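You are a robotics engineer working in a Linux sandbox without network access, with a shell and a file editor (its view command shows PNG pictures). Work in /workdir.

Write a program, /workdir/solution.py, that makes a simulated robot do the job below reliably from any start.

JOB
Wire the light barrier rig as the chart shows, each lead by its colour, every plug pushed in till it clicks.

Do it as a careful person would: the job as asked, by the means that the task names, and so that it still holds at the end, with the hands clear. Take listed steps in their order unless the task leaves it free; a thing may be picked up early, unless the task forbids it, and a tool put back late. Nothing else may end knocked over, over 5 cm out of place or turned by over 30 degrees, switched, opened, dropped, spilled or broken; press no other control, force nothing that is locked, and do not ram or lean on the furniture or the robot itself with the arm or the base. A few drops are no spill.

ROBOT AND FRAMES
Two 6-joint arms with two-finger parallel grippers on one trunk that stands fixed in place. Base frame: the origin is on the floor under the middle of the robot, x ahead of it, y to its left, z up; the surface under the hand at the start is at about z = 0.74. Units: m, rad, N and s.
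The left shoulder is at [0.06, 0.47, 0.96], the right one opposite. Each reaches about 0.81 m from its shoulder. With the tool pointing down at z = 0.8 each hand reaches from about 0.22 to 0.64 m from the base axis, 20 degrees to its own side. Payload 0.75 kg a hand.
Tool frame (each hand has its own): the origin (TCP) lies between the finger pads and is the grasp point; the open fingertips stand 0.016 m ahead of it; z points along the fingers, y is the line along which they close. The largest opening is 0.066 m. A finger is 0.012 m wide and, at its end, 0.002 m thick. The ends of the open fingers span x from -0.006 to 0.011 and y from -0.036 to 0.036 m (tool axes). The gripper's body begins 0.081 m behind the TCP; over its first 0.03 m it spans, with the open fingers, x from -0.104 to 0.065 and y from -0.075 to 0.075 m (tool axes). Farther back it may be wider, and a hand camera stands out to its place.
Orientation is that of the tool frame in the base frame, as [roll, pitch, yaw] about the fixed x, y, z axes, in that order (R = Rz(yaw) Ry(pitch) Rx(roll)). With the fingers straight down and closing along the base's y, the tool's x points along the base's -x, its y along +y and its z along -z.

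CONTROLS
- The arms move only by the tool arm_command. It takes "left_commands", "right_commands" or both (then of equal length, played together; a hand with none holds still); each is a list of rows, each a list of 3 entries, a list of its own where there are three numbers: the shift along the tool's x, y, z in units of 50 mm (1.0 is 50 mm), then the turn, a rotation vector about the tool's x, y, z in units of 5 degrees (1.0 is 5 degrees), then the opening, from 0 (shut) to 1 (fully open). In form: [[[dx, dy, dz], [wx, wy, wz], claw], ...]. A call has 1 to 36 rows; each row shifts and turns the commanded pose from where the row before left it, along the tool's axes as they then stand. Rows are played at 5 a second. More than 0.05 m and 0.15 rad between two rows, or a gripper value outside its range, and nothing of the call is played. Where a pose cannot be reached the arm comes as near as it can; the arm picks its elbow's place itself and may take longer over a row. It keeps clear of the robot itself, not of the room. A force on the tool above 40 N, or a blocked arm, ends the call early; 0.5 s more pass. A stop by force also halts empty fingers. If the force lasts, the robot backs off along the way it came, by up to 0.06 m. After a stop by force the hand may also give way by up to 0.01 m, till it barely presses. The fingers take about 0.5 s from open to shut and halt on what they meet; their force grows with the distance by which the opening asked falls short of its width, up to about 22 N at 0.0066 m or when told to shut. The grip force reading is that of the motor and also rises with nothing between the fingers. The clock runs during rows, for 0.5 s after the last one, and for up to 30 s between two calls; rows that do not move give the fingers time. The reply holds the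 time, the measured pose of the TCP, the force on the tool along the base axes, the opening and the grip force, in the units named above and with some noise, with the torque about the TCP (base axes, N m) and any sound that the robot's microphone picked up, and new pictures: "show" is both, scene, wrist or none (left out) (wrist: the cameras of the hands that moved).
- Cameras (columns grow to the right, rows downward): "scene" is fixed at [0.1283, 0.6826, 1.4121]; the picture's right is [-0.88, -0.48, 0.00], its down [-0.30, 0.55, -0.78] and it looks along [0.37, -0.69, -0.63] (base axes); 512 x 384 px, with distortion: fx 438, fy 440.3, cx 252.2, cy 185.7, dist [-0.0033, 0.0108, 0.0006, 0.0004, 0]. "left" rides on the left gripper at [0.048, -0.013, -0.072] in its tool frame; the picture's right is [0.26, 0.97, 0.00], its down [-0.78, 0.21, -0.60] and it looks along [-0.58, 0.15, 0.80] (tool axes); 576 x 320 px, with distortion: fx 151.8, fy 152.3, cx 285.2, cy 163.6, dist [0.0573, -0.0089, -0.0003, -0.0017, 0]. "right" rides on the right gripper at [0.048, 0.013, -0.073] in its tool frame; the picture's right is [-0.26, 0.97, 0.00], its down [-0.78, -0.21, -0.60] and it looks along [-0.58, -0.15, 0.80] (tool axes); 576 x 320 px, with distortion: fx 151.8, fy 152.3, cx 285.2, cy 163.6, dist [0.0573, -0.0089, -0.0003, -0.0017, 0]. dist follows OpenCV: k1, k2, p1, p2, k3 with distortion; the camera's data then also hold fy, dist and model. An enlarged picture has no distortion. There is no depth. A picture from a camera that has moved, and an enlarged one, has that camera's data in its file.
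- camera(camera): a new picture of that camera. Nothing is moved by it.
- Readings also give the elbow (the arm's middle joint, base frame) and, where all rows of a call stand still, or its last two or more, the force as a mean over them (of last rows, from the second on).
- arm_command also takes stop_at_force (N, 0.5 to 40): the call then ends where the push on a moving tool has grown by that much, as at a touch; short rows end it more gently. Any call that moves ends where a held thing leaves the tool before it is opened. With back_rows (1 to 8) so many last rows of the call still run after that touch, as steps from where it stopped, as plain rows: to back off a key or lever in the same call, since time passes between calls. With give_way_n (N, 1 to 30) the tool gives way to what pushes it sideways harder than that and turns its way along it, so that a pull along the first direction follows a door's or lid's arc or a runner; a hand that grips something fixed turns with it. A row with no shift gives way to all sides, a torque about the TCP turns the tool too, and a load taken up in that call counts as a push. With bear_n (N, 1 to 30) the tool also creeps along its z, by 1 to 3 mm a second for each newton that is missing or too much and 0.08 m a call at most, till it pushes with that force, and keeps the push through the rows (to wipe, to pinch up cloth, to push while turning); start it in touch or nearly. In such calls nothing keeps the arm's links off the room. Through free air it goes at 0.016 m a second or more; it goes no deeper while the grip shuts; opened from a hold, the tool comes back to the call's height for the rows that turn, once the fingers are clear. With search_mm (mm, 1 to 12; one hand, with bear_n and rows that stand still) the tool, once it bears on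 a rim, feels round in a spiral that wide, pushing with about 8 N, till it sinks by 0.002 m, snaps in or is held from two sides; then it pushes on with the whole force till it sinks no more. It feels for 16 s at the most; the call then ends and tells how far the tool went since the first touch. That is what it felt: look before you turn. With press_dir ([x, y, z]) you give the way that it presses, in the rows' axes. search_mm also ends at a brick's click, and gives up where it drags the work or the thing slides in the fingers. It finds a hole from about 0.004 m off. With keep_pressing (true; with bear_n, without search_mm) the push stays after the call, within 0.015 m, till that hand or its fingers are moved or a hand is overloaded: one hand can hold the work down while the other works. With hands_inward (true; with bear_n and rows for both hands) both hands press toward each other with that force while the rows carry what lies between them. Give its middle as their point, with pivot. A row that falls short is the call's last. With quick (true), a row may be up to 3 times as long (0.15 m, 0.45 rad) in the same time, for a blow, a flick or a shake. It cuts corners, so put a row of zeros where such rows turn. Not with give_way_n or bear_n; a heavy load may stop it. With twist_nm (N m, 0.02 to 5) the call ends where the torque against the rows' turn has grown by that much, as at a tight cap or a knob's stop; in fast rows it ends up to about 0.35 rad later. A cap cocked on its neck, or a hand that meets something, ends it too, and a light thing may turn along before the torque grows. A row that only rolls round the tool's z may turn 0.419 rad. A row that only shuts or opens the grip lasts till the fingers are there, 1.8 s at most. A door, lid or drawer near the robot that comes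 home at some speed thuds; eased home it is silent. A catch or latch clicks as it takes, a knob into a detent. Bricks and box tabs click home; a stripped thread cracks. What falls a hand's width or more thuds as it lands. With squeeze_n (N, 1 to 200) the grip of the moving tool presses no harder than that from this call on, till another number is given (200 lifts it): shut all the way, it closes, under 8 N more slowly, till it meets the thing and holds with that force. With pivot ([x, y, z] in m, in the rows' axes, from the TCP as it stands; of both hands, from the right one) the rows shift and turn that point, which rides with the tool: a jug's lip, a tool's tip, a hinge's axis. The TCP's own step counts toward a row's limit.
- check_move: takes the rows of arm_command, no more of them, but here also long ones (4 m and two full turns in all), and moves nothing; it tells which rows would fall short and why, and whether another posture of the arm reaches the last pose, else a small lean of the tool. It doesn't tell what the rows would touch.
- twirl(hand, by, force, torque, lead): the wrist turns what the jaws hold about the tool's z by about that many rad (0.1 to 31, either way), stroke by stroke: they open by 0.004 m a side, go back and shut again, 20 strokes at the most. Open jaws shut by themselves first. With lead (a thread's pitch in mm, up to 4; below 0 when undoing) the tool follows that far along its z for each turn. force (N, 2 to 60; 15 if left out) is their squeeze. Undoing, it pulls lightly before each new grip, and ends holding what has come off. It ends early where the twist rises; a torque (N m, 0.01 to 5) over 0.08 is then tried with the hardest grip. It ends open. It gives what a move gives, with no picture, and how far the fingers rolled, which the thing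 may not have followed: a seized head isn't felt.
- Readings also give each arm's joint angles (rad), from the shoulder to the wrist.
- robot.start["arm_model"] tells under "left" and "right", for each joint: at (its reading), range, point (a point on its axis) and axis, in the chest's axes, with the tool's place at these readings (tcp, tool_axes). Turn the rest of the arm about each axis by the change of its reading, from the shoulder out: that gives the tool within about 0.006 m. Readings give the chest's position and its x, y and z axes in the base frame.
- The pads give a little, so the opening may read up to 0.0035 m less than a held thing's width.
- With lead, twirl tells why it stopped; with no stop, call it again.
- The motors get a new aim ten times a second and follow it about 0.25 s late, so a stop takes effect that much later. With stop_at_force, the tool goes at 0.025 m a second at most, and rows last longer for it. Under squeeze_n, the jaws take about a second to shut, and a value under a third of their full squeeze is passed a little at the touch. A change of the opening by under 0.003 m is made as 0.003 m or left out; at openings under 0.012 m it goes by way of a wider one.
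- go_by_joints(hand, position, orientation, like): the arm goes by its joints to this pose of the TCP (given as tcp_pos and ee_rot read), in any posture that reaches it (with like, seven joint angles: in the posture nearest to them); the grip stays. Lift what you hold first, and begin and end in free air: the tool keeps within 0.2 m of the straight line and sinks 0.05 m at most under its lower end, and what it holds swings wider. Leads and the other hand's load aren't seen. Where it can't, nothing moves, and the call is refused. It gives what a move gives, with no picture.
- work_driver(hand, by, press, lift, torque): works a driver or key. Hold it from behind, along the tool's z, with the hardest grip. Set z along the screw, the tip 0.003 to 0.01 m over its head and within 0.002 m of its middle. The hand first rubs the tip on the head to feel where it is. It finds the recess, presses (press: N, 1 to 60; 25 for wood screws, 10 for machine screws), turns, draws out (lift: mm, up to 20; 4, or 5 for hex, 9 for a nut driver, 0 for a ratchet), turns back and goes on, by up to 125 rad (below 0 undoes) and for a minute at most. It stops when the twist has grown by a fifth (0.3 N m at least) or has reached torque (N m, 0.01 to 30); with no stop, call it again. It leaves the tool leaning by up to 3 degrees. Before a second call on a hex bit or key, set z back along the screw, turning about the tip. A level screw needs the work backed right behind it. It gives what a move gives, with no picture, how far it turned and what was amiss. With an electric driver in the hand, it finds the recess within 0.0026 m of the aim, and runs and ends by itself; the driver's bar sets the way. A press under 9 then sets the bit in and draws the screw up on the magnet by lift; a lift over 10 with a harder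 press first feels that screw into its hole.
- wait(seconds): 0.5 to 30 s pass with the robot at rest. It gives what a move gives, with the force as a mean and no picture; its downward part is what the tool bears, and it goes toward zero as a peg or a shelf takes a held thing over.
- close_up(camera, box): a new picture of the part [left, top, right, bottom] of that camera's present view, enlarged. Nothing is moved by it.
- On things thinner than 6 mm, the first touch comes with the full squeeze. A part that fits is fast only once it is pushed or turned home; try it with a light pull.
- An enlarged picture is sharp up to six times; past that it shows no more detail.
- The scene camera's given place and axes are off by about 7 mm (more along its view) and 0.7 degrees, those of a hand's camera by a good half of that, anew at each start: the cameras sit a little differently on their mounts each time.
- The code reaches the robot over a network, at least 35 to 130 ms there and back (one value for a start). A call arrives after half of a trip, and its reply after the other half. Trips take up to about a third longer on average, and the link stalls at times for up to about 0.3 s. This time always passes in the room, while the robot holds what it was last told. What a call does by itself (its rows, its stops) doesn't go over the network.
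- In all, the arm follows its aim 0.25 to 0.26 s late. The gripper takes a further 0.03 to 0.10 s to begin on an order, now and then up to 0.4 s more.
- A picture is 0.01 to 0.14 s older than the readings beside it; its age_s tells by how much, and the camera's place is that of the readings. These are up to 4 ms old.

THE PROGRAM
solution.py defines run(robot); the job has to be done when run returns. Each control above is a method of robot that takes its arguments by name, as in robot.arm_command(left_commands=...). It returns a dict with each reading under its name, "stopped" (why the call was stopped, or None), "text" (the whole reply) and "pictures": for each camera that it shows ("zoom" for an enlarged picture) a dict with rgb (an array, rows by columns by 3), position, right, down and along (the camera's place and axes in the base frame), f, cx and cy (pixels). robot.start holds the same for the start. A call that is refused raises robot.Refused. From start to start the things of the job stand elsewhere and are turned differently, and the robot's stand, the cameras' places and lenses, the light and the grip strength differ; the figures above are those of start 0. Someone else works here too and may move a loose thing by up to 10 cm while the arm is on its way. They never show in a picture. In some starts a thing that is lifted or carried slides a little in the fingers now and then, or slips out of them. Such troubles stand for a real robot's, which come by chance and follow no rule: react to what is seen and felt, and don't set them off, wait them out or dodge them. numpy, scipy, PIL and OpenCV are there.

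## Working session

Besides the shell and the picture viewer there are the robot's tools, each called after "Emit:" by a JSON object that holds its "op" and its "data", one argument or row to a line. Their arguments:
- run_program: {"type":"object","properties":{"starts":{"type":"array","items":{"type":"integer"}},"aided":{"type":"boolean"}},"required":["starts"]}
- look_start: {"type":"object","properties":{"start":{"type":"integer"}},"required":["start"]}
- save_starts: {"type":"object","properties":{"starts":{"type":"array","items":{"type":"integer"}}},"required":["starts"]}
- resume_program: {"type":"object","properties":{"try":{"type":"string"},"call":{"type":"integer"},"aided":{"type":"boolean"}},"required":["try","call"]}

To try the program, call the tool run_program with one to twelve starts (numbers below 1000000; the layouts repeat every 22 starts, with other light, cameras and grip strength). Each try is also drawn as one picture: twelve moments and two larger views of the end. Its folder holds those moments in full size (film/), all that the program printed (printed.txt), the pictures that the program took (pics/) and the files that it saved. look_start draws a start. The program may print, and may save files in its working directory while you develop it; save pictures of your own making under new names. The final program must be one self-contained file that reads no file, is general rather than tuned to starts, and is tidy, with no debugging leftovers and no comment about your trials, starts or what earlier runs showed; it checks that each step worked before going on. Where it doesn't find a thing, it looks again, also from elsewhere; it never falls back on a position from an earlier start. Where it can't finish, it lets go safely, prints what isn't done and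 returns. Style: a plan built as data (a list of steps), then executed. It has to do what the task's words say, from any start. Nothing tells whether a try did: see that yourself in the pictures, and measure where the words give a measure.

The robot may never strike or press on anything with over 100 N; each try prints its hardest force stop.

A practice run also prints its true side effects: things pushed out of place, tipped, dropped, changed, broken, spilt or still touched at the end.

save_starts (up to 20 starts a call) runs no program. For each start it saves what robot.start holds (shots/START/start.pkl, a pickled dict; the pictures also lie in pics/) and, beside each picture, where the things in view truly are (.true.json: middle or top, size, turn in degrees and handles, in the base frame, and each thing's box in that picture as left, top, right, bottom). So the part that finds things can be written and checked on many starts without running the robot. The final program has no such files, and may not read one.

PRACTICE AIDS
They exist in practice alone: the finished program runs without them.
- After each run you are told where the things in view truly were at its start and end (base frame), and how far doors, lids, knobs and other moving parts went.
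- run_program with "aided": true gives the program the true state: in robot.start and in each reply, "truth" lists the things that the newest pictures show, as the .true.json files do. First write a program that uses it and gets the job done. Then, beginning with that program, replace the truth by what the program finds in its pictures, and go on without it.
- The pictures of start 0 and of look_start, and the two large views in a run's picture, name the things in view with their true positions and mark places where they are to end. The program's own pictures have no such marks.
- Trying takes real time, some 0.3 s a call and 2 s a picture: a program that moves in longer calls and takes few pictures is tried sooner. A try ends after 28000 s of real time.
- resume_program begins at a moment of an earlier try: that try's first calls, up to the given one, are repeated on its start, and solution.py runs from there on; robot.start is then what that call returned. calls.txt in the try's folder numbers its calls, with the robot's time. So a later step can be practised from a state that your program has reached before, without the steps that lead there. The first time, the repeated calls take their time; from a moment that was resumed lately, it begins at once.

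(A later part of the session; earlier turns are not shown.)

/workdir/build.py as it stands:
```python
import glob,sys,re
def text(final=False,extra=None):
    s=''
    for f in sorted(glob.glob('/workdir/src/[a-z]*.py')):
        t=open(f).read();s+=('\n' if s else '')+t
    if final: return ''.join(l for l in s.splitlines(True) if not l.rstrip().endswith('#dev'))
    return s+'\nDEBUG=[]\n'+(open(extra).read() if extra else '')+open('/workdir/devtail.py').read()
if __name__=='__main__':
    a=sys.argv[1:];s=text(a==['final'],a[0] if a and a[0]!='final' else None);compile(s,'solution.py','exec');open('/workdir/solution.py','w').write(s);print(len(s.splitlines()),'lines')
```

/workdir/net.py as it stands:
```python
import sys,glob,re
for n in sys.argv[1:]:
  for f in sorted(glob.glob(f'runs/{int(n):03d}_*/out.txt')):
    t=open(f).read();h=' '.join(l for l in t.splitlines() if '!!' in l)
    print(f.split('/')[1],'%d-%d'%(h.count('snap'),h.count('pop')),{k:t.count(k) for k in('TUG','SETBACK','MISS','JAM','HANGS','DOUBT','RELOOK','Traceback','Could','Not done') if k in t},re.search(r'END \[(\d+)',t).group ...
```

Emit:
{"op": "run_program", "data": {
  "starts": [286,287,288,289,291,294,296,299,300,305,306,307]
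}}

```text
start 286: the program ran to its end; ended at 807 s after 687 calls; force stops 0; side effects: none; picture: runs/055_start286/film.png
truly, at the start (base frame, m): yellow lead middle [0.324, 0.308, 0.743]; yellow plug middle [0.316, 0.149, 0.747], turned 178.0 degrees; yellow plug middle [0.362, 0.153, 0.747], turned 16.0 degrees; orange lead middle [0.36, -0.143, 0.748]; orange plug middle [0.373, 0.012, 0.747], turned 164.0 degrees; orange plug middle [0.418, 0.004, 0.747], turned -7.0 degrees; black lead middle [0.468, 0.329, 0.743]; black plug middle [0.477, 0.169, 0.747], turned 180.0 degrees; black plug middle [0.522, 0.179, 0.747], turned -176.0 degrees; purple lead middle [0.415, -0.232, 0.743]; purple plug middle [0.32, -0.104, 0.747], turned -158.0 degrees; purple plug middle [0.36, -0.082, 0.747], turned 36.0 degrees
truly, at the end (base frame, m): yellow lead middle [0.407, 0.179, 0.753]; yellow plug middle [0.545, 0.034, 0.775], turned 93.0 degrees; yellow plug middle [0.544, 0.325, 0.776], turned 91.0 degrees; orange lead middle [0.412, 0.093, 0.758]; orange plug middle [0.544, 0.204, 0.775], turned -80.0 degrees; orange plug middle [0.545, 0.082, 0.776], turned -89.0 degrees; black lead middle [0.411, -0.073, 0.758]; black plug middle [0.545, -0.185, 0.776], turned -93.0 degrees; black plug middle [0.545, -0.062, 0.776], turned 106.0 degrees; purple lead middle [0.42, -0.128, 0.756]; purple plug middle [0.545, -0.014, 0.776], turned 90.0 degrees; purple plug middle [0.545, -0.304, 0.776], turned -99.0 degrees

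start 287: the program ran to its end; ended at 671 s after 588 calls; force stops 0; side effects: none; picture: runs/055_start287/film.png
truly, at the start (base frame, m): yellow lead middle [0.246, 0.323, 0.743]; yellow plug middle [0.284, 0.167, 0.747], turned -163.0 degrees; yellow plug middle [0.327, 0.185, 0.747], turned 32.0 degrees; orange lead middle [0.357, -0.259, 0.744]; orange plug middle [0.425, -0.113, 0.748], turned 164.0 degrees; orange plug middle [0.452, -0.135, 0.748], turned -35.0 degrees; black lead middle [0.431, 0.205, 0.743]; black plug middle [0.437, 0.045, 0.747], turned 179.0 degrees; black plug middle [0.482, 0.053, 0.747], turned -178.0 degrees; purple lead middle [0.363, -0.114, 0.743]; purple plug middle [0.274, 0.019, 0.747], turned -160.0 degrees; purple plug middle [0.316, 0.039, 0.747], turned -155.0 degrees; wiring chart middle [0.743, -0.01, 0.873], turned -79.0 degrees
truly, at the end (base frame, m): yellow lead middle [0.358, 0.18, 0.755]; yellow plug middle [0.495, 0.034, 0.775], turned 131.0 degrees; yellow plug middle [0.495, 0.325, 0.776], turned 86.0 degrees; orange lead middle [0.343, 0.154, 0.754]; orange plug middle [0.495, 0.205, 0.776], turned 90.0 degrees; orange plug middle [0.495, 0.082, 0.776], turned 85.0 degrees; black lead middle [0.344, -0.089, 0.759]; black plug middle [0.495, -0.184, 0.776], turned 88.0 degrees; black plug middle [0.494, -0.06, 0.776], turned 83.0 degrees; purple lead middle [0.398, -0.165, 0.762]; purple plug middle [0.495, -0.014, 0.775], turned 74.0 degrees; purple plug middle [0.495, -0.304, 0.776], turned -94.0 degrees

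start 288: the program ran to its end; ended at 619 s after 548 calls; force stops 0; side effects: none; picture: runs/055_start288/film.png
truly, at the start (base frame, m): yellow lead middle [0.274, 0.247, 0.743]; yellow plug middle [0.266, 0.087, 0.747], turned 178.0 degrees; yellow plug middle [0.312, 0.091, 0.747], turned 15.0 degrees; orange lead middle [0.311, -0.272, 0.745]; orange plug middle [0.38, -0.125, 0.747], turned -33.0 degrees; orange plug middle [0.417, -0.154, 0.747], turned -35.0 degrees; black lead middle [0.339, 0.178, 0.743]; black plug middle [0.369, 0.019, 0.747], turned -161.0 degrees; black plug middle [0.405, 0.047, 0.747], turned -145.0 degrees; purple lead middle [0.298, -0.263, 0.744]; purple plug middle [0.276, -0.099, 0.747], turned 12.0 degrees; purple plug middle [0.317, -0.111, 0.747], turned 6.0 degrees; wiring chart middle [0.68, 0.01, 0.873], turned -89.0 degrees
truly, at the end (base frame, m): yellow lead middle [0.418, 0.22, 0.765]; yellow plug middle [0.495, 0.035, 0.776], turned -14.0 degrees; yellow plug middle [0.495, 0.325, 0.777], turned -18.0 degrees; orange lead middle [0.389, 0.065, 0.768]; orange plug middle [0.495, 0.082, 0.777], turned 92.0 degrees; orange plug middle [0.495, 0.205, 0.776], turned -91.0 degrees; black lead middle [0.397, -0.036, 0.763]; black plug middle [0.495, -0.184, 0.776], turned 88.0 degrees; black plug middle [0.495, -0.062, 0.776], turned -92.0 degrees; purple lead middle [0.357, -0.153, 0.755]; purple plug middle [0.495, -0.015, 0.775], turned 77.0 degrees; purple plug middle [0.495, -0.305, 0.776], turned 85.0 degrees

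start 289: the program ran to its end; ended at 880 s after 714 calls; force stops 0; side effects: none; picture: runs/055_start289/film.png
truly, at the start (base frame, m): yellow lead middle [0.274, 0.339, 0.743]; yellow plug middle [0.211, 0.192, 0.747], turned 157.0 degrees; yellow plug middle [0.256, 0.18, 0.747], turned -5.0 degrees; orange lead middle [0.41, -0.189, 0.743]; orange plug middle [0.32, -0.064, 0.747], turned -150.0 degrees; orange plug middle [0.357, -0.038, 0.747], turned 38.0 degrees; black lead middle [0.428, 0.305, 0.743]; black plug middle [0.359, 0.166, 0.747], turned 139.0 degrees; black plug middle [0.399, 0.145, 0.747], turned 150.0 degrees; purple lead middle [0.28, -0.297, 0.743]; purple plug middle [0.195, -0.162, 0.747], turned -164.0 degrees; purple plug middle [0.237, -0.143, 0.747], turned 32.0 degrees; wiring chart middle [0.668, -0.07, 0.873], turned -90.0 degrees
truly, at the end (base frame, m): yellow lead middle [0.348, 0.185, 0.757]; yellow plug middle [0.445, 0.034, 0.776], turned -94.0 degrees; yellow plug middle [0.445, 0.325, 0.776], turned -92.0 degrees; orange lead middle [0.369, 0.067, 0.761]; orange plug middle [0.446, 0.082, 0.776], turned 90.0 degrees; orange plug middle [0.445, 0.205, 0.776], turned 91.0 degrees; black lead middle [0.296, -0.097, 0.758]; black plug middle [0.445, -0.185, 0.776], turned -91.0 degrees; black plug middle [0.445, -0.062, 0.776], turned 102.0 degrees; purple lead middle [0.336, -0.173, 0.753]; purple plug middle [0.445, -0.305, 0.776], turned -89.0 degrees; purple plug middle [0.445, -0.015, 0.775], turned -54.0 degrees

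start 291: the program ran to its end; ended at 661 s after 585 calls; force stops 1, the hardest at 40 N; side effects: none; picture: runs/055_start291/film.png
truly, at the start (base frame, m): yellow lead middle [0.296, 0.335, 0.744]; yellow plug middle [0.324, 0.178, 0.747], turned -167.0 degrees; yellow plug middle [0.368, 0.192, 0.747], turned 140.0 degrees; orange lead middle [0.402, -0.197, 0.743]; orange plug middle [0.446, -0.043, 0.747], turned 146.0 degrees; orange plug middle [0.487, -0.062, 0.747], turned 143.0 degrees; black lead middle [0.353, 0.224, 0.743]; black plug middle [0.377, 0.065, 0.747], turned 180.0 degrees; black plug middle [0.421, 0.079, 0.747], turned -174.0 degrees; purple lead middle [0.367, -0.316, 0.744]; purple plug middle [0.318, -0.163, 0.747], turned 150.0 degrees; purple plug middle [0.365, -0.157, 0.747], turned 13.0 degrees
truly, at the end (base frame, m): yellow lead middle [0.408, 0.179, 0.753]; yellow plug middle [0.545, 0.034, 0.776], turned 92.0 degrees; yellow plug middle [0.545, 0.325, 0.776], turned 103.0 degrees; orange lead middle [0.397, 0.128, 0.757]; black lead middle [0.438, -0.042, 0.763]; black plug middle [0.545, -0.184, 0.776], turned -113.0 degrees; black plug middle [0.545, -0.062, 0.776], turned -86.0 degrees; purple lead middle [0.408, -0.157, 0.754]; purple plug middle [0.545, -0.014, 0.775], turned 85.0 degrees; purple plug middle [0.545, -0.305, 0.776], turned 94.0 degrees

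start 294: the program ran to its end; ended at 943 s after 777 calls; force stops 0; side effects: none; picture: runs/055_start294/film.png
truly, at the start (base frame, m): yellow lead middle [0.277, 0.315, 0.743]; yellow plug middle [0.276, 0.155, 0.747], turned -179.0 degrees; yellow plug middle [0.322, 0.162, 0.747], turned 29.0 degrees; orange lead middle [0.444, -0.22, 0.743]; orange plug middle [0.427, -0.061, 0.747], turned 173.0 degrees; orange plug middle [0.473, -0.063, 0.747], turned 9.0 degrees; black lead middle [0.411, 0.415, 0.743]; black plug middle [0.481, 0.271, 0.747], turned -157.0 degrees; black plug middle [0.519, 0.297, 0.747], turned -154.0 degrees; purple lead middle [0.387, -0.079, 0.743]; purple plug middle [0.42, 0.062, 0.747], turned 176.0 degrees; purple plug middle [0.465, 0.062, 0.747], turned 6.0 degrees
truly, at the end (base frame, m): yellow lead middle [0.469, 0.259, 0.775]; yellow plug middle [0.545, 0.134, 0.776], turned 82.0 degrees; yellow plug middle [0.544, 0.423, 0.776], turned 95.0 degrees; orange lead middle [0.393, 0.237, 0.752]; orange plug middle [0.545, 0.304, 0.776], turned 90.0 degrees; orange plug middle [0.544, 0.18, 0.775], turned 80.0 degrees; black lead middle [0.39, -0.03, 0.754]; black plug middle [0.545, -0.085, 0.776], turned -96.0 degrees; black plug middle [0.545, 0.038, 0.775], turned 97.0 degrees; purple lead middle [0.414, -0.043, 0.755]; purple plug middle [0.545, 0.086, 0.776], turned 88.0 degrees; purple plug middle [0.545, -0.205, 0.776], turned 80.0 degrees

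start 296: the program ran to its end; ended at 675 s after 580 calls; force stops 0; side effects: none; picture: runs/055_start296/film.png
truly, at the start (base frame, m): yellow lead middle [0.241, 0.26, 0.744]; yellow plug middle [0.219, 0.114, 0.747], turned 17.0 degrees; yellow plug middle [0.272, 0.094, 0.747], turned 6.0 degrees; orange lead middle [0.433, -0.325, 0.743]; orange plug middle [0.407, -0.167, 0.747], turned 174.0 degrees; orange plug middle [0.453, -0.166, 0.747], turned 9.0 degrees; black lead middle [0.263, 0.238, 0.748]; black plug middle [0.315, 0.096, 0.747], turned -163.0 degrees; black plug middle [0.353, 0.102, 0.747], turned -146.0 degrees; purple lead middle [0.291, -0.253, 0.743]; purple plug middle [0.244, -0.1, 0.747], turned -179.0 degrees; purple plug middle [0.289, -0.093, 0.747], turned 17.0 degrees; wiring chart middle [0.688, -0.088, 0.873], turned -86.0 degrees
truly, at the end (base frame, m): yellow lead middle [0.38, 0.179, 0.757]; yellow plug middle [0.495, 0.325, 0.776], turned 90.0 degrees; yellow plug middle [0.495, 0.034, 0.776], turned 131.0 degrees; orange lead middle [0.361, 0.09, 0.761]; orange plug middle [0.495, 0.204, 0.776], turned -88.0 degrees; orange plug middle [0.495, 0.082, 0.776], turned -89.0 degrees; black lead middle [0.352, -0.076, 0.763]; black plug middle [0.495, -0.062, 0.776], turned -90.0 degrees; black plug middle [0.495, -0.183, 0.776], turned -104.0 degrees; purple lead middle [0.41, -0.182, 0.759]; purple plug middle [0.495, -0.304, 0.777], turned -94.0 degrees

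start 299: the program ran to its end; ended at 608 s after 550 calls; force stops 0; side effects: none; picture: runs/055_start299/film.png
truly, at the start (base frame, m): yellow lead middle [0.328, 0.349, 0.743]; yellow plug middle [0.298, 0.187, 0.747], turned 34.0 degrees; yellow plug middle [0.348, 0.195, 0.748], turned -180.0 degrees; orange lead middle [0.334, -0.183, 0.743]; orange plug middle [0.401, -0.038, 0.747], turned 140.0 degrees; orange plug middle [0.439, -0.063, 0.747], turned -26.0 degrees; black lead middle [0.336, 0.328, 0.745]; black plug middle [0.398, 0.174, 0.747], turned 40.0 degrees; black plug middle [0.435, 0.211, 0.747], turned -157.0 degrees; purple lead middle [0.418, -0.087, 0.748]; purple plug middle [0.316, 0.033, 0.747], turned -153.0 degrees; purple plug middle [0.355, 0.056, 0.747], turned 36.0 degrees; wiring chart middle [0.71, 0.013, 0.873], turned -96.0 degrees
truly, at the end (base frame, m): yellow lead middle [0.402, 0.2, 0.766]; yellow plug middle [0.495, 0.325, 0.775], turned -108.0 degrees; yellow plug middle [0.495, 0.034, 0.776], turned -92.0 degrees; orange lead middle [0.369, 0.103, 0.755]; orange plug middle [0.495, 0.082, 0.776], turned -87.0 degrees; orange plug middle [0.495, 0.205, 0.776], turned -98.0 degrees; black lead middle [0.365, -0.06, 0.757]; black plug middle [0.495, -0.185, 0.776], turned 116.0 degrees; black plug middle [0.495, -0.062, 0.776], turned 96.0 degrees; purple lead middle [0.418, -0.174, 0.755]; purple plug middle [0.495, -0.014, 0.776], turned 81.0 degrees; purple plug middle [0.495, -0.305, 0.775], turned 79.0 degrees

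start 300: the program ran to its end; ended at 1051 s after 907 calls; force stops 0; side effects: none; picture: runs/055_start300/film.png
truly, at the start (base frame, m): yellow lead middle [0.24, 0.297, 0.743]; yellow plug middle [0.215, 0.139, 0.747], turned 171.0 degrees; yellow plug middle [0.262, 0.139, 0.747], turned 9.0 degrees; orange lead middle [0.252, -0.252, 0.745]; orange plug middle [0.309, -0.112, 0.748], turned 159.0 degrees; orange plug middle [0.349, -0.119, 0.747], turned -1.0 degrees; black lead middle [0.434, 0.271, 0.743]; black plug middle [0.392, 0.122, 0.747], turned 149.0 degrees; black plug middle [0.435, 0.109, 0.747], turned 160.0 degrees; purple lead middle [0.239, -0.177, 0.745]; purple plug middle [0.218, -0.019, 0.747], turned 179.0 degrees; purple plug middle [0.262, -0.019, 0.747], turned 175.0 degrees; wiring chart middle [0.671, 0.047, 0.873], turned -85.0 degrees
truly, at the end (base frame, m): yellow lead middle [0.328, 0.18, 0.762]; yellow plug middle [0.445, 0.325, 0.776], turned -87.0 degrees; yellow plug middle [0.445, 0.034, 0.776], turned -96.0 degrees; orange lead middle [0.304, 0.167, 0.76]; orange plug middle [0.445, 0.083, 0.775], turned -93.0 degrees; orange plug middle [0.445, 0.205, 0.776], turned -89.0 degrees; black lead middle [0.292, -0.135, 0.753]; black plug middle [0.445, -0.185, 0.776], turned 93.0 degrees; black plug middle [0.445, -0.062, 0.775], turned -108.0 degrees; purple lead middle [0.377, -0.119, 0.776]; purple plug middle [0.445, -0.014, 0.776], turned -90.0 degrees; purple plug middle [0.445, -0.303, 0.777], turned 95.0 degrees

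start 305: the program ran to its end; ended at 746 s after 643 calls; force stops 0; side effects: none; picture: runs/055_start305/film.png
truly, at the start (base frame, m): yellow lead middle [0.239, 0.3, 0.743]; yellow plug middle [0.212, 0.143, 0.747], turned 171.0 degrees; yellow plug middle [0.259, 0.142, 0.747], turned 9.0 degrees; orange lead middle [0.27, -0.149, 0.743]; orange plug middle [0.275, 0.012, 0.747], turned 144.0 degrees; orange plug middle [0.314, -0.012, 0.747], turned -27.0 degrees; black lead middle [0.434, 0.369, 0.743]; black plug middle [0.394, 0.214, 0.747], turned 162.0 degrees; black plug middle [0.44, 0.209, 0.747], turned 166.0 degrees; purple lead middle [0.225, -0.27, 0.743]; purple plug middle [0.187, -0.115, 0.747], turned 178.0 degrees; purple plug middle [0.232, -0.11, 0.747], turned 14.0 degrees; wiring chart middle [0.685, 0.093, 0.873], turned -97.0 degrees
truly, at the end (base frame, m): yellow lead middle [0.309, 0.176, 0.755]; yellow plug middle [0.445, 0.035, 0.775], turned -170.0 degrees; yellow plug middle [0.445, 0.325, 0.777], turned -70.0 degrees; orange lead middle [0.293, 0.125, 0.755]; orange plug middle [0.445, 0.205, 0.776], turned 88.0 degrees; orange plug middle [0.445, 0.082, 0.776], turned 82.0 degrees; black lead middle [0.291, -0.121, 0.755]; black plug middle [0.445, -0.185, 0.776], turned -86.0 degrees; black plug middle [0.445, -0.062, 0.776], turned -96.0 degrees; purple lead middle [0.33, -0.158, 0.757]; purple plug middle [0.445, -0.305, 0.776], turned 92.0 degrees; purple plug middle [0.445, -0.014, 0.776], turned 86.0 degrees

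start 306: the program ran to its end; ended at 1376 s after 1174 calls; force stops 1, the hardest at 40 N; side effects: none; picture: runs/055_start306/film.png
truly, at the start (base frame, m): yellow lead middle [0.335, 0.34, 0.743]; yellow plug middle [0.246, 0.207, 0.747], turned 147.0 degrees; yellow plug middle [0.288, 0.188, 0.747], turned -15.0 degrees; orange lead middle [0.336, -0.233, 0.744]; orange plug middle [0.373, -0.084, 0.747], turned 157.0 degrees; orange plug middle [0.418, -0.089, 0.747], turned 151.0 degrees; black lead middle [0.454, 0.267, 0.744]; black plug middle [0.38, 0.14, 0.747], turned 143.0 degrees; black plug middle [0.419, 0.112, 0.747], turned -34.0 degrees; purple lead middle [0.263, -0.249, 0.744]; purple plug middle [0.245, -0.09, 0.747], turned 1.0 degrees; purple plug middle [0.291, -0.092, 0.747], turned -2.0 degrees; wiring chart middle [0.713, 0.196, 0.873], turned -93.0 degrees
truly, at the end (base frame, m): yellow lead middle [0.359, 0.23, 0.753]; yellow plug middle [0.495, 0.084, 0.775], turned -109.0 degrees; yellow plug middle [0.495, 0.375, 0.776], turned 104.0 degrees; orange lead middle [0.395, 0.107, 0.771]; orange plug middle [0.495, 0.131, 0.776], turned -88.0 degrees; orange plug middle [0.494, 0.254, 0.776], turned 94.0 degrees; black lead middle [0.39, -0.054, 0.767]; black plug middle [0.496, -0.135, 0.776], turned -90.0 degrees; black plug middle [0.495, -0.012, 0.776], turned 91.0 degrees; purple lead middle [0.369, -0.082, 0.764]; purple plug middle [0.495, 0.035, 0.775], turned -78.0 degrees; purple plug middle [0.495, -0.254, 0.776], turned 85.0 degrees

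start 307: the program ran to its end; ended at 804 s after 716 calls; force stops 0; side effects: none; picture: runs/055_start307/film.png
truly, at the start (base frame, m): yellow lead middle [0.244, 0.31, 0.743]; yellow plug middle [0.211, 0.154, 0.747], turned 168.0 degrees; yellow plug middle [0.257, 0.151, 0.747], turned 6.0 degrees; orange lead middle [0.469, -0.106, 0.765]; orange plug middle [0.361, 0.003, 0.747], turned -151.0 degrees; orange plug middle [0.398, 0.029, 0.747], turned 37.0 degrees; black lead middle [0.406, 0.343, 0.743]; black plug middle [0.347, 0.2, 0.747], turned 143.0 degrees; black plug middle [0.389, 0.182, 0.747], turned 154.0 degrees; purple lead middle [0.292, -0.307, 0.743]; purple plug middle [0.283, -0.147, 0.747], turned 167.0 degrees; purple plug middle [0.328, -0.151, 0.747], turned 3.0 degrees; wiring chart middle [0.656, 0.068, 0.873], turned -91.0 degrees
truly, at the end (base frame, m): yellow lead middle [0.333, 0.23, 0.755]; yellow plug middle [0.445, 0.375, 0.776], turned 90.0 degrees; yellow plug middle [0.445, 0.084, 0.775], turned -112.0 degrees; orange lead middle [0.295, 0.169, 0.76]; orange plug middle [0.445, 0.255, 0.776], turned 94.0 degrees; orange plug middle [0.445, 0.132, 0.776], turned 87.0 degrees; black lead middle [0.29, -0.074, 0.756]; black plug middle [0.445, -0.135, 0.776], turned -92.0 degrees; black plug middle [0.445, -0.011, 0.776], turned 95.0 degrees; purple lead middle [0.308, -0.109, 0.754]; purple plug middle [0.445, 0.036, 0.776], turned 82.0 degrees; purple plug middle [0.445, -0.255, 0.776], turned 71.0 degrees
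```

```bash
cd /workdir && python net.py 55; python brief.py 55 | cut -c1-260 | head -80; grep -h "rim\|RAISED" runs/055_*/out.txt
```

```text
055_start286 9-1 {'TUG': 3, 'SETBACK': 2} 687
055_start287 8-0 {'TUG': 2, 'SETBACK': 1} 588
055_start288 8-0 {'TUG': 2} 548
055_start289 8-0 {'TUG': 1} 714
055_start291 8-0 {'TUG': 1} 585
055_start294 9-1 {'TUG': 4, 'SETBACK': 3} 777
055_start296 8-0 {'TUG': 1} 580
055_start299 8-0 {'MISS': 1} 550
055_start300 9-1 {'TUG': 5, 'SETBACK': 3, 'JAM': 1, 'HANGS': 1} 907
055_start305 8-0 {'MISS': 1} 643
055_start306 10-2 {'TUG': 13, 'SETBACK': 8, 'JAM': 3, 'HANGS': 3, 'Could': 1} 1174
055_start307 8-0 {'TUG': 3, 'SETBACK': 1, 'MISS': 3, 'RELOOK': 2} 716
== 055_start286  m86 SIDES [1, -1, 1, -1]
4p r: m95 R72/0/0/0 DRAW127+ lay(470,-120,50) m119 R34 c0.23 <snap>
7p r: m161 TUG 70 0.00 !lead_not_where_seen[163]
7p r: m172 TUG 70 0.00 R0/0/0/0 c0.09 PULL [ 427 -140] [ 480 -217] 0.05 DRAW114+ m194 R40/20/-8/0 c0.17 <snap>
6b r: m235 L31 lay(335,-90,-75) m259 R31 <snap>
5b r: m301 L28 lay(365,45,25) m325 R31 <snap> 3y+ 0y+
1o l: m442 R31 lay(365,90,75) m466 L31 <snap>
2o l: m506 TUG 70 0.00 R0/0/0/0 c0.18 EASE PULL [ 424 -125] [283  60] 0.06 DRAW114+ <pop> m530 R31 lay(380,75,25) <LOST> ![539]
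2o l: m553 R31 lay(440,30,0) mat0.94 m576 L31 <snap> EMPTY 6
6b r: m635 R34 DRAW49 <snap> SEATED 8 END [687 t=807] real 1230 cpu 128
== 055_start287  m87 SIDES [1, -1, 1, -1] 4p+ 7p+
6b r: m174 L31 lay(365,-90,-75) m198 R31 <snap>
5b r: m239 L31/20/-17/0 lay(380,-45,25) m263 R25 <snap>
3y l: m302 L72/0/0/0 lay(395,90,-50) m326 L28 <LOST> ![335] 3y+ 0y+
1o l: m429 TUG 54 0.00 R0/0/0/0 PULL [ 338 -249] [282  61] 0.13 DRAW75 m452 L25 <snap>
2o l: m492 TUG 70 0.00 R0/0/0/0 PULL [ 333 -136] [300  57] 0.10 DRAW114+ m515 R84/0/0/0 EASE DRAW79 lay(410,0,-25) m540 L25 <snap> SEATED 8 END [588 t=671] real 1078 cpu 103
== 055_start288  m88 SIDES [1, -1, 1, -1] 4p+ 7p+ 6b+
5b r: m214 L31 lay(365,-15,0) m238 R31 <snap> 3y+
0y l: m319 L40 DRAW55 <snap>
1o l: m363 TUG 69 0.00 R0/-15/0/0 PULL [ 248 -154] [247  22] 0.16 m385 R25 lay(395,90,50) m408 L28 <snap>
2o l: m449 NOROOM TUG 70 0.00 R0/0/0/0 PULL [392  -5] [317 -77] 0.06 m473 L16/20/17/0 c0.12 lay(350,120,50) m499 L25 c0.07 <snap> SEATED 8 END [548 t=618] real 1062 cpu 92
== 055_start289  m87 SIDES [1, -1, 1, -1]
4p r: m96 R34/20/26/0 lay(395,45,50) m119 R46/20/8/0 DRAW61 lay(365,75,50) m143 R31 <snap>
7p r: m182 m192 TUG 70 0.00 R0/0/0/0 PULL [381 -39] [282  21] 0.03 DRAW114+ m215 R31 <snap>
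6b r: m254 L31 lay(335,-45,-50) m278 R31 <snap>
5b r: m318 L34 lay(350,0,25) m342 R28 <snap>
3y l: m382 L16/0/-35/0 c0.10 lay(365,90,-25) m406 L31 <snap>
0y l: m443 R28/20/26/0 c0.06 lay(380,90,-25) m467 L78/0/0/0 lay(350,30,0) m491 R31/0/0/0 DRAW46 lay(380,0,-25) m516 L31 <snap>
1o l: m556 R78/0/17/0 DRAW95+ lay(335,75,50) m581 L28/30/0/0 lay(365,60,50) m607 L31 <snap> 2o+ SEATED 8 END [714 t=880] real 1345 cpu 142
== 055_start291  m89 SIDES [1, -1, 1, -1] 4p+
7p r: m136 R37 DRAW52 <snap>
6b r: m178 L31 lay(350,-90,-75) m202 R31 <snap>
5b r: m241 L72/0/0/0 lay(440,0,0) m265 URGENT yellow 0.26 2 0.18
3y l: m274 R16 lay(410,-45,-50) m298 L31 <snap> 0y+
5b r: m376 L31 lay(425,15,25) m399 R28 <40N>
1o l: m441 R72/0/0/0 c0.09 DRAW127+ lay(365,90,75) m465 L31 <snap>
2o l: m505 m515 TUG? 69 0.01 R0 c0.09 PULL [474 -31] [296  -2] 0.09 DRAW114+ m537 L31 <snap> SEATED 8 END [585 t=661] real 1108 cpu 111
== 055_start294  m89 SIDES [1, -1, 1, -1] 4p+
7p r: m138 L37/20/-17/0 DRAW52 lay(395,-45,25) m162 R31 <snap>
6b r: m201 L31 lay(395,-60,-50) mat0.96 m225 R31 <snap> 5b+
3y l: m302 L72/0/0/0 lay(410,75,-75) m325 L31 <snap>
0y l: m366 m376 TUG? 70 0.00 L0/0/0/0 PULL [449 131] [262 139] 0.10 DRAW75 <pop> m399 !lead_not_where_seen[401] 0y+
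1o l: m451 TUG 67 0.00 R0/0/0/0 PULL [ 419 -165] [319  42] 0.06 DRAW75 m474 L16/0/0/0 c0.13 lay(395,60,-75) m498 L72 DRAW87 lay(455,90,-50) m522 !lead_not_where_seen[524] 1o+
2o l: m571 NOROOM TUG 70 0.00 R0/0/8/0 PULL [488 -51] [ 299 -104] 0.06 DRAW99+ m596 R25 lay(470,-45,-25) m619 L31 <snap> EMPTY 3
3y l: m677 !lead_not_where_seen[680]
3y l: m689 m699 TUG? 37 0.26 L0/20/-8/0 c0.06 EASE PULL [268 382] [ 517  418 1031] [484 180] 0.28 DRAW75 m726 L31 <snap> SEATED 8 END [777 t=943] real 1399 cpu 139
== 055_start296  m89 SIDES [1, -1, 1, -1]
4p r: m98 R40/20/8/0 <snap>
7p r: m137 L16/20/-26/0 lay(410,-75,25) m161 R31 <snap>
6b r: m201 L31 lay(365,-90,-75) m225 URGENT yellow 0.22 2 inf
3y l: m234 L31/20/-17/0 lay(395,30,-50) m257 L31 <snap> 0y+
6b r: m336 R31 DRAW46 <snap>
5b r: m377 L34 lay(395,-45,0) m401 R28 <snap>
1o l: m440 R84/0/0/0 EASE DRAW139+ lay(395,60,25) m465 L34 DRAW49 <snap>
2o l: m507 TUG 70 0.00 R0/0/0/0 PULL [424 -89] [282  61] 0.10 DRAW114+ m530 L25 <snap> SEATED 8 END [580 t=675] real 1118 cpu 108
== 055_start299  m90 SIDES [1, -1, 1, -1] 4p+ 7p+
6b r: m175 L31 lay(335,-75,-75) m199 R31 <snap>
5b r: m239 URGENT yellow 0.20 1 0.47 3y+
0y l: m298 L78/0/-35/0 DRAW93 lay(335,45,-50) m322 L31 DRAW46 <snap>
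5b r: m361 L31 lay(365,0,25) m384 R25 MISS <snap>
1o l: m437 R72/0/0/0 DRAW127+ lay(380,75,50) m461 L31 <snap>
2o l: m501 L40/20/8/0 c0.06 <snap> SEATED 8 END [550 t=608] real 1023 cpu 97
== 055_start300  m89 SIDES [1, -1, 1, -1]
4p r: m98 R16/20/26/0 lay(380,-15,50) m121 R28 <snap> 7p+
6b r: m199 L31 lay(320,-75,-75) m223 R31 <snap>
5b r: m263 m273 TUG? 70 0.00 R0/0/0/0 PULL [341 -32] [ 342 -218] 0.10 DRAW75 m296 URGENT orange 0.18 1 0.26
1o l: m305 m315 TWIN TUG? 70 0.00 R0/-15/17/0 EASE PULL [ 237 -265] [ 249 -434] 0.18 DRAW75 m339 R40 c0.06 !fingers_did_not_close_[347]
1o l: m359 R72/0/0/0 EASE DRAW87 lay(365,90,50) m384 L31 <snap>
2o l: m424 TUG 70 0.00 R0/-15/0/0 EASE PULL [ 262 -142] [285  73] 0.05 DRAW15 m448 L25 <LOST> ![458] 2o+
5b r: m510 R31 <pop> <snap>
3y l: m550 L84/0/-17/0 DRAW139+ lay(365,135,-75) m575 L31/20/-8/0 <snap>
0y l: m616 L46/0/0/0 DRAW101+ lay(365,0,-25) m640 L31 <snap> HANGS 1 JAM EMPTY 4
4p r: m737 NOROOM TUG 69 0.00 R0/30/0/0 EASE PULL [ 446 -103] [ 352 -384] 0.11 DRAW75 m765 R46/0/26/0 c0.05 lay(350,-135,75) m790 TUG 29 0.00 R0/0/0/0 EASE PULL [ 339 -220] [ 341 -317] 0.03 DRAW75 m813 R31 <LOST> ![822] 4p+ SEATED 8 END [907 t=1051] real 1683 
== 055_start305  m90 SIDES [1, -1, 1, -1]
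4p r: m99 R78/0/35/0 lay(365,-60,50) m122 R19/20/17/0 lay(410,-75,50) m145 R28 <snap>
7p r: m183 R40 c0.05 <snap>
6b r: m222 L31 lay(395,-75,-25) mat0.92 m246 R28 <snap>
5b r: m286 L25/20/-8/0 lay(410,75,50) m310 R31 <snap>
3y l: m350 L37/0/-17/0 lay(380,60,-50) m374 L28 <snap>
0y l: m413 L72/0/0/0 DRAW87 lay(365,75,-75) m437 L31 MISS <snap>
  rim 5 1 0.80
  rim 6 6 0.71
  rim 5 0 0.86
  rim 6 1 0.80
  rim 5 1 0.89
  rim 6 0 0.88
  rim 6 1 0.67
  rim 5 4 0.63
  rim 6 5 0.81
```

View /workdir/runs/055_start291/film.png

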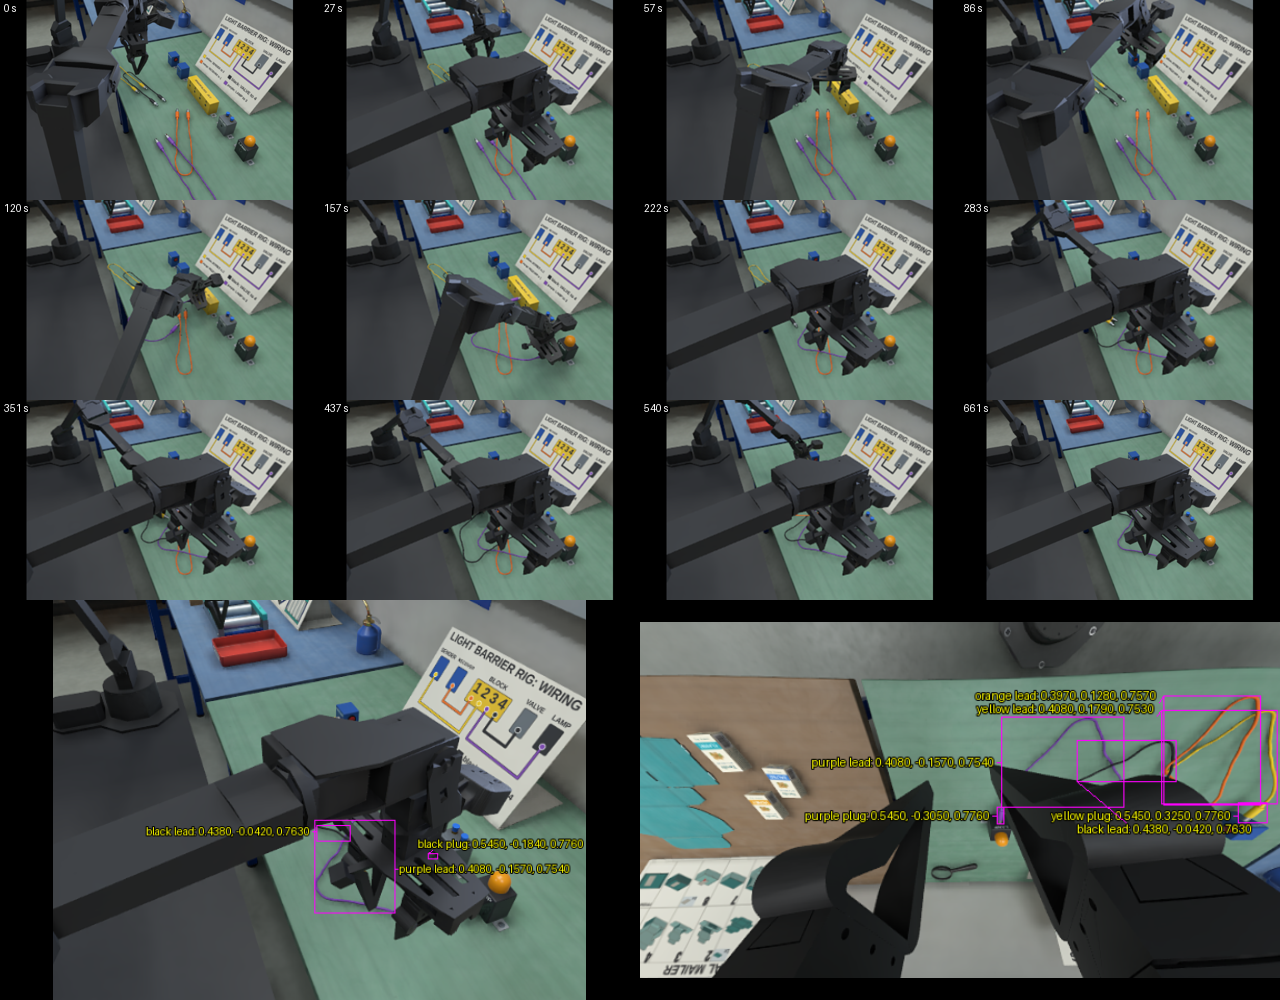

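```bash
cd /workdir && python brief.py 55 306 | cut -c1-700; python build.py final && awk 'length>120' solution.py | wc -l; grep -n "DEBUG\|LOG\|now()\|truth\|tell(" solution.py; python -m pyflakes solution.py 2>&1 | head; sed -n 1,240p solution.py
```

```text
== 055_start306  m86 SIDES [1, -1, 1, -1]
4p l: m95 R16/20/17/0 lay(395,75,50) m118 L31 <snap>
7p r: m156 TUG 70 0.00 R0/0/0/0 c0.09 PULL [ 300 -150] [ 402 -301] 0.11 DRAW30 m179 R78/0/0/0 c0.18 DRAW93 lay(395,-135,25) m203 R78/0/0/0 c0.14 DRAW55 lay(395,-90,25) m227 R16 c0.09 lay(395,-30,25) m250 R28 <snap>
6b r: m290 L31 lay(395,-105,-50) m314 m324 R31 <snap>
5b r: m362 TUG 70 0.00 !lead_not_where_seen[365]
5b r: m374 m384 TUG? 70 0.00 NOROOM !fingers_have_no_room_c[386]
5b r: m395 TUG 70 0.00 R0/-15/8/180 EASE PULL [250 -68] [ 304 -299] 0.29 DRAW114+ m420 !lead_not_where_seen[423]
5b r: m432 m442 TUG? 70 0.00 R0/0/0/0 c0.17 PULL [386  -7] [ 302 -178] 0.10 DRAW114+ m464 NOROOM TUG 22 0.00 !lead_not_where_seen[470]
3y l: m479 TUG 67 0.00 L0/0/-17/0 PULL [279 268] [424 294] 0.03 DRAW75 m502 L72/0/0/0 lay(425,120,-50) m525 L40 c0.12 <snap> 0y+
1o l: m603 TUG 65 0.00 R0/0/0/0 PULL [ 288 -276] [322  39] 0.18 DRAW15 m626 NOROOM TUG 69 0.00 R0/0/0/0 PULL [ 349 -100] [419 -22] 0.03 DRAW75 m650 R72/0/0/0 DRAW74+ lay(365,90,75) m674 L31 <snap>
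2o l: m714 TUG 70 0.00 R0/0/0/0 PULL [ 407 -206] [281  57] 0.03 DRAW114+ <BLOCKED> ![724]
2o l: m738 R78/0/0/0 c0.05 lay(455,-30,-25) m761 R31 lay(335,75,0) m784 L28 <snap> HANGS 4 JAM EMPTY 5 HANGS 7 JAM
5b r: m883 m893 TUG 50 0.00 R0/0/0/0 PULL [400 -32] [ 319 -237] 0.14 DRAW75 <40N> ![904] <pop> 5b+ EMPTY 6
6b r: m976 m986 TUG? 27 0.34 !lead_not_where_seen[988]
6b r: m997 TUG 14 0.00 R0/0/0/0 PULL [395 -25] [363 -99] 0.06 DRAW114+ <pop> m1020 R40 <snap> EMPTY 5
5b r: m1077 R40 !does_not_sit_right_in_[1089] lay(455,-60,0) 5b+ HANGS 6 JAM SEATED 8 END [1174 t=1376] real 1979 cpu 226
1711 lines
0
python3.13: No module named pyflakes
"""Wire the light barrier rig as its chart shows.

The hands first measure the sockets, which also calibrates their joints and cameras, and read the
chart. From that a plan is built as a list of steps, and each step is carried out and checked.
"""
import copy
import itertools
import re
from collections import Counter
from contextlib import suppress
from dataclasses import astuple, dataclass
from typing import Callable

import cv2
import numpy as np
from numpy.linalg import inv, norm
from scipy.optimize import least_squares
from scipy.spatial.transform import Rotation
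from scipy.special import ndtr

MM = 0.001
DEG = np.pi / 180
UP = np.array([0.0, 0.0, 1.0])
TABLE = 0.74
MAT_COLOUR = np.array([106.0, 140.0, 122.0])

# The rig: a row of level sockets, each marked by a thin bright ring.
SOCKET_HEIGHT = TABLE + 36 * MM
RING_RADIUS = 5.61 * MM
RING_WIDTH = 0.65 * MM
PORT_PITCH = 48 * MM
SOCKET_NAMES = ("SENDER", "RECEIVER", "port 1", "port 2", "port 3", "port 4", "VALVE", "LAMP")
SOCKET_PLACES = np.array([315, 195, 72, 24, -24, -72, -195, -315]) * MM
DEVICE_HEIGHTS = np.array([64, 64, 64, 64, 64, 64, 88, 104]) * MM
PORTS = (2, 3, 4, 5)

# A plug, measured back from its tip: pin, metal nut, coloured body, boot.
PLUG_RADIUS = 7.5 * MM
NUT_FRONT, BODY_FRONT, BODY_BACK, PLUG_LENGTH = 10.75 * MM, 22 * MM, 53.4 * MM, 65 * MM
HOME_DEPTH = 10.5 * MM
CABLE_LENGTH = 0.56
LYING_HEIGHT = TABLE + PLUG_RADIUS
COLOURS = ("yellow", "orange", "black", "purple")


class Setback(Exception):
    """An action did not have the effect that it should."""


class ChangeOfPlan(Exception):
    """Something has been seen that calls for another order of the steps."""


# ---------------------------------------------------------------------------------- geometry

def unit(v):
    v = np.asarray(v, float)
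    return v / norm(v, axis=-1, keepdims=True)


def rotation(vector):
    return Rotation.from_rotvec(vector).as_matrix()


def heading(yaw):
    return np.array([np.cos(yaw), np.sin(yaw), 0.0])


def yaw_of(v):
    return np.arctan2(v[1], v[0])


def wrapped(angle):
    return (angle + np.pi) % (2 * np.pi) - np.pi


def frame(origin, axes=np.eye(3)):
    pose = np.eye(4)
    pose[:3, :3], pose[:3, 3] = axes, origin
    return pose


def pointing(origin, direction):
    """The frame whose x is the given direction and whose y is level."""
    ahead, left = unit(direction), unit(np.cross(UP, direction))
    return frame(origin, np.column_stack([ahead, left, np.cross(ahead, left)]))


def attitude(yaw, pitch=0.0, roll=0.0):
    """Tool axes for fingers that point down, swung forward by pitch and to the left by roll."""
    return Rotation.from_euler("ZXY", [yaw, roll, -pitch]).as_matrix() @ np.diag([-1.0, 1.0, -1.0])


def placed(pose, points):
    return np.asarray(points) @ pose[:3, :3].T + pose[:3, 3]


def shifted(pose, shift):
    return frame(pose[:3, 3] + shift, pose[:3, :3])


def nudged(pose, twist):
    """The pose shifted by twist[:3] and turned about its own origin by twist[3:]."""
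    return frame(pose[:3, 3] + twist[:3], rotation(twist[3:]) @ pose[:3, :3])


def twist_between(start, end):
    return np.r_[end[:3, 3] - start[:3, 3], Rotation.from_matrix(end[:3, :3] @ start[:3, :3].T).as_rotvec()]


def plane_grid(centre, across, down, width, height, cell):
    """The points of a rectangle in space, laid out like the pixels of a picture."""
    u, v = (cell * (np.arange(n) - (n - 1) / 2) for n in (round(width / cell), round(height / cell)))
    return centre + u[None, :, None] * across + v[:, None, None] * down


def lattice(*axes):
    return np.stack(np.meshgrid(*axes, indexing="ij"), -1).reshape(-1, len(axes))


class View:
    """A hand camera's picture, with its lens and its pose."""

    def __init__(self, picture, arm):
        self.rgb = (picture["rgb"] * arm.colour_gain).astype(np.float32)
        self.focal = np.array([picture["f"], picture.get("fy") or picture["f"]])
        self.centre = np.array([picture["cx"], picture["cy"]])
        self.radial = picture.get("dist", (0.0, 0.0))[:2]
        axes = Rotation.from_matrix(np.column_stack([picture[key] for key in ("right", "down", "along")]))
        self.read_pose = frame(picture["position"], axes.as_matrix())
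        self.arm, self.joints, self.read_tool = arm, arm.joints, arm.read_pose
        self.opening = arm.reading("opening")
        self.locate()

    def locate(self):
        """Work out where the tool and the camera truly were, by the arm's present calibration."""
        self.tool = self.arm.corrected(self.read_tool, self.joints)
        self.pose = self.tool @ self.arm.mount_error() @ inv(self.read_tool) @ self.read_pose
        self.origin, self.axes = self.pose[:3, 3], self.pose[:3, :3]

    def project(self, points):
        local = (points - self.origin) @ self.axes
        flat = np.clip(local[..., :2] / np.maximum(local[..., 2:], 1e-4), -9, 9)
        r2 = np.minimum((flat * flat).sum(-1, keepdims=True), 5.0)
        return flat * (1 + r2 * (self.radial[0] + r2 * self.radial[1])) * self.focal + self.centre

    def rays(self, pixels):
        flat = (np.asarray(pixels, float) - self.centre) / self.focal
        return unit(np.concatenate([flat, np.ones_like(flat[..., :1])], -1) @ self.axes.T)

    def on_plane(self, pixels, point, normal):
        rays = self.rays(pixels)
        return self.origin + rays * ((point - self.origin) @ normal / (rays @ normal))[..., None]

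    def shows(self, points):
        pixels = self.project(points)
        return ((pixels >= 1) & (pixels <= np.array(self.rgb.shape[1::-1]) - 2)).all(-1)

    def shows_freely(self, points, margin=1.5 * MM):
        """Which points are in the picture and not behind one of the hand's own fingers."""
        eye = placed(inv(self.tool), self.origin) - FINGER_APEX
        rays, free = (points - self.origin) @ self.tool[:3, :3], self.shows(points)
        for back in np.arange(0, 61, 12) * MM:
            share = (-back - eye[2]) / np.maximum(rays[..., 2], 1e-6)
            x, y = eye[0] + share * rays[..., 0], eye[1] + share * rays[..., 1]
            free &= (share > 1) | (x > 0.3 * back + margin) | (abs(y) < self.opening / 2 + 0.1 * back - margin)
        return free

    def sample(self, pixels, image=None):
        return cv2.remap(self.rgb if image is None else image, pixels.astype(np.float32), None,
                         cv2.INTER_LINEAR, borderMode=cv2.BORDER_REPLICATE)

    def pixel_size(self, point):
        return (point - self.origin) @ self.axes[:, 2] / self.focal[0]

    def flatten(self, grid):
        """The picture redrawn on a plane grid."""
        middle = grid[len(grid) // 2, grid.shape[1] // 2]
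        blur = np.clip(0.5 * norm(grid[0, 1] - grid[0, 0]) / self.pixel_size(middle), 0.4, 3.0)
        return self.sample(self.project(grid), cv2.GaussianBlur(self.rgb, (0, 0), blur))



# -------------------------------------------------------------------------------------- arms

FULL_OPENING = 66 * MM
FINGER_APEX = np.array([8.7, 0.0, 16.0]) * MM
JOINT_STIFFNESS = np.array([70.0, 220.0, 300.0, 70.0, 135.0, 10.0])
JOINT_SAG = np.array([0.0, 40.0, 25.0, 50.0, 20.0, 0.0]) * 1e-3  # for each metre of the tool's lever
JOINT_FRICTION = np.array([2.0, 13.0, 7.5, 3.0, 4.0, 3.0]) * 1e-3
ALL_JOINTS, STIFF_ELBOW = [0, 1, 2, 3, 4, 5], [0, 1, 4]


class Chain:
    """The kinematics of one arm."""

    def __init__(self, start, side):
        model, chest = start["arm_model"][side], np.array(start["chest position"])
        self.used = [i for i, axis in enumerate(model["axis"]) if np.any(axis)]
        self.axes = unit(np.array(model["axis"])[self.used])
        self.points = np.array(model["point"])[self.used] + chest
        self.rest = np.array(model["at"])[self.used]
        self.limits = np.array(model["range"])[self.used]
        self.tool = frame(model["tcp"] + chest, Rotation.from_matrix(np.transpose(model["tool_axes"])).as_matrix())

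    def pose_and_jacobian(self, joints):
        axes, points, link = [], [], np.eye(4)
        for axis, point, turn in zip(self.axes, self.points, rotation(self.axes * (joints - self.rest)[:, None])):
            axes.append(link[:3, :3] @ axis)
            points.append(placed(link, point))
            link = link @ frame(point - turn @ point, turn)
        pose = link @ self.tool
        return pose, np.hstack([np.cross(axes, pose[:3, 3] - points), axes]).T

    def pose(self, joints):
        return self.pose_and_jacobian(joints)[0]

    def solve(self, goal, joints=None):
        """The joint angles, elbow up, that put the tool at the goal; None if there are none."""
        if joints is None:
            sense, bearing = self.axes[0, 2], yaw_of(goal[:3, 3] - self.points[0])
            swivel = wrapped(bearing - yaw_of(np.cross(goal[:3, 1], UP)))
            joints = np.array([sense * bearing, 0.4, 1.7, 0.0, 1.0, sense * swivel])
        for _ in range(30):
            pose, jacobian = self.pose_and_jacobian(joints)
            miss = twist_between(pose, goal)
            if norm(miss) < 1e-5:
                return joints
            step = np.linalg.solve(jacobian.T @ jacobian + 1e-6 * np.eye(6), jacobian.T @ miss)
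            joints = joints + step * min(1.0, 0.4 / norm(step))
        return None

    def leeway(self, goal):
        """How far (rad) the joints stay from their stops, a stretched elbow and a straight wrist."""
        joints = self.solve(goal)
        if joints is None:
            return -1.0
        return min((joints - self.limits[:, 0]).min(), (self.limits[:, 1] - joints).min(),
                   joints[2] - 0.5, joints[4] - 0.1)
```

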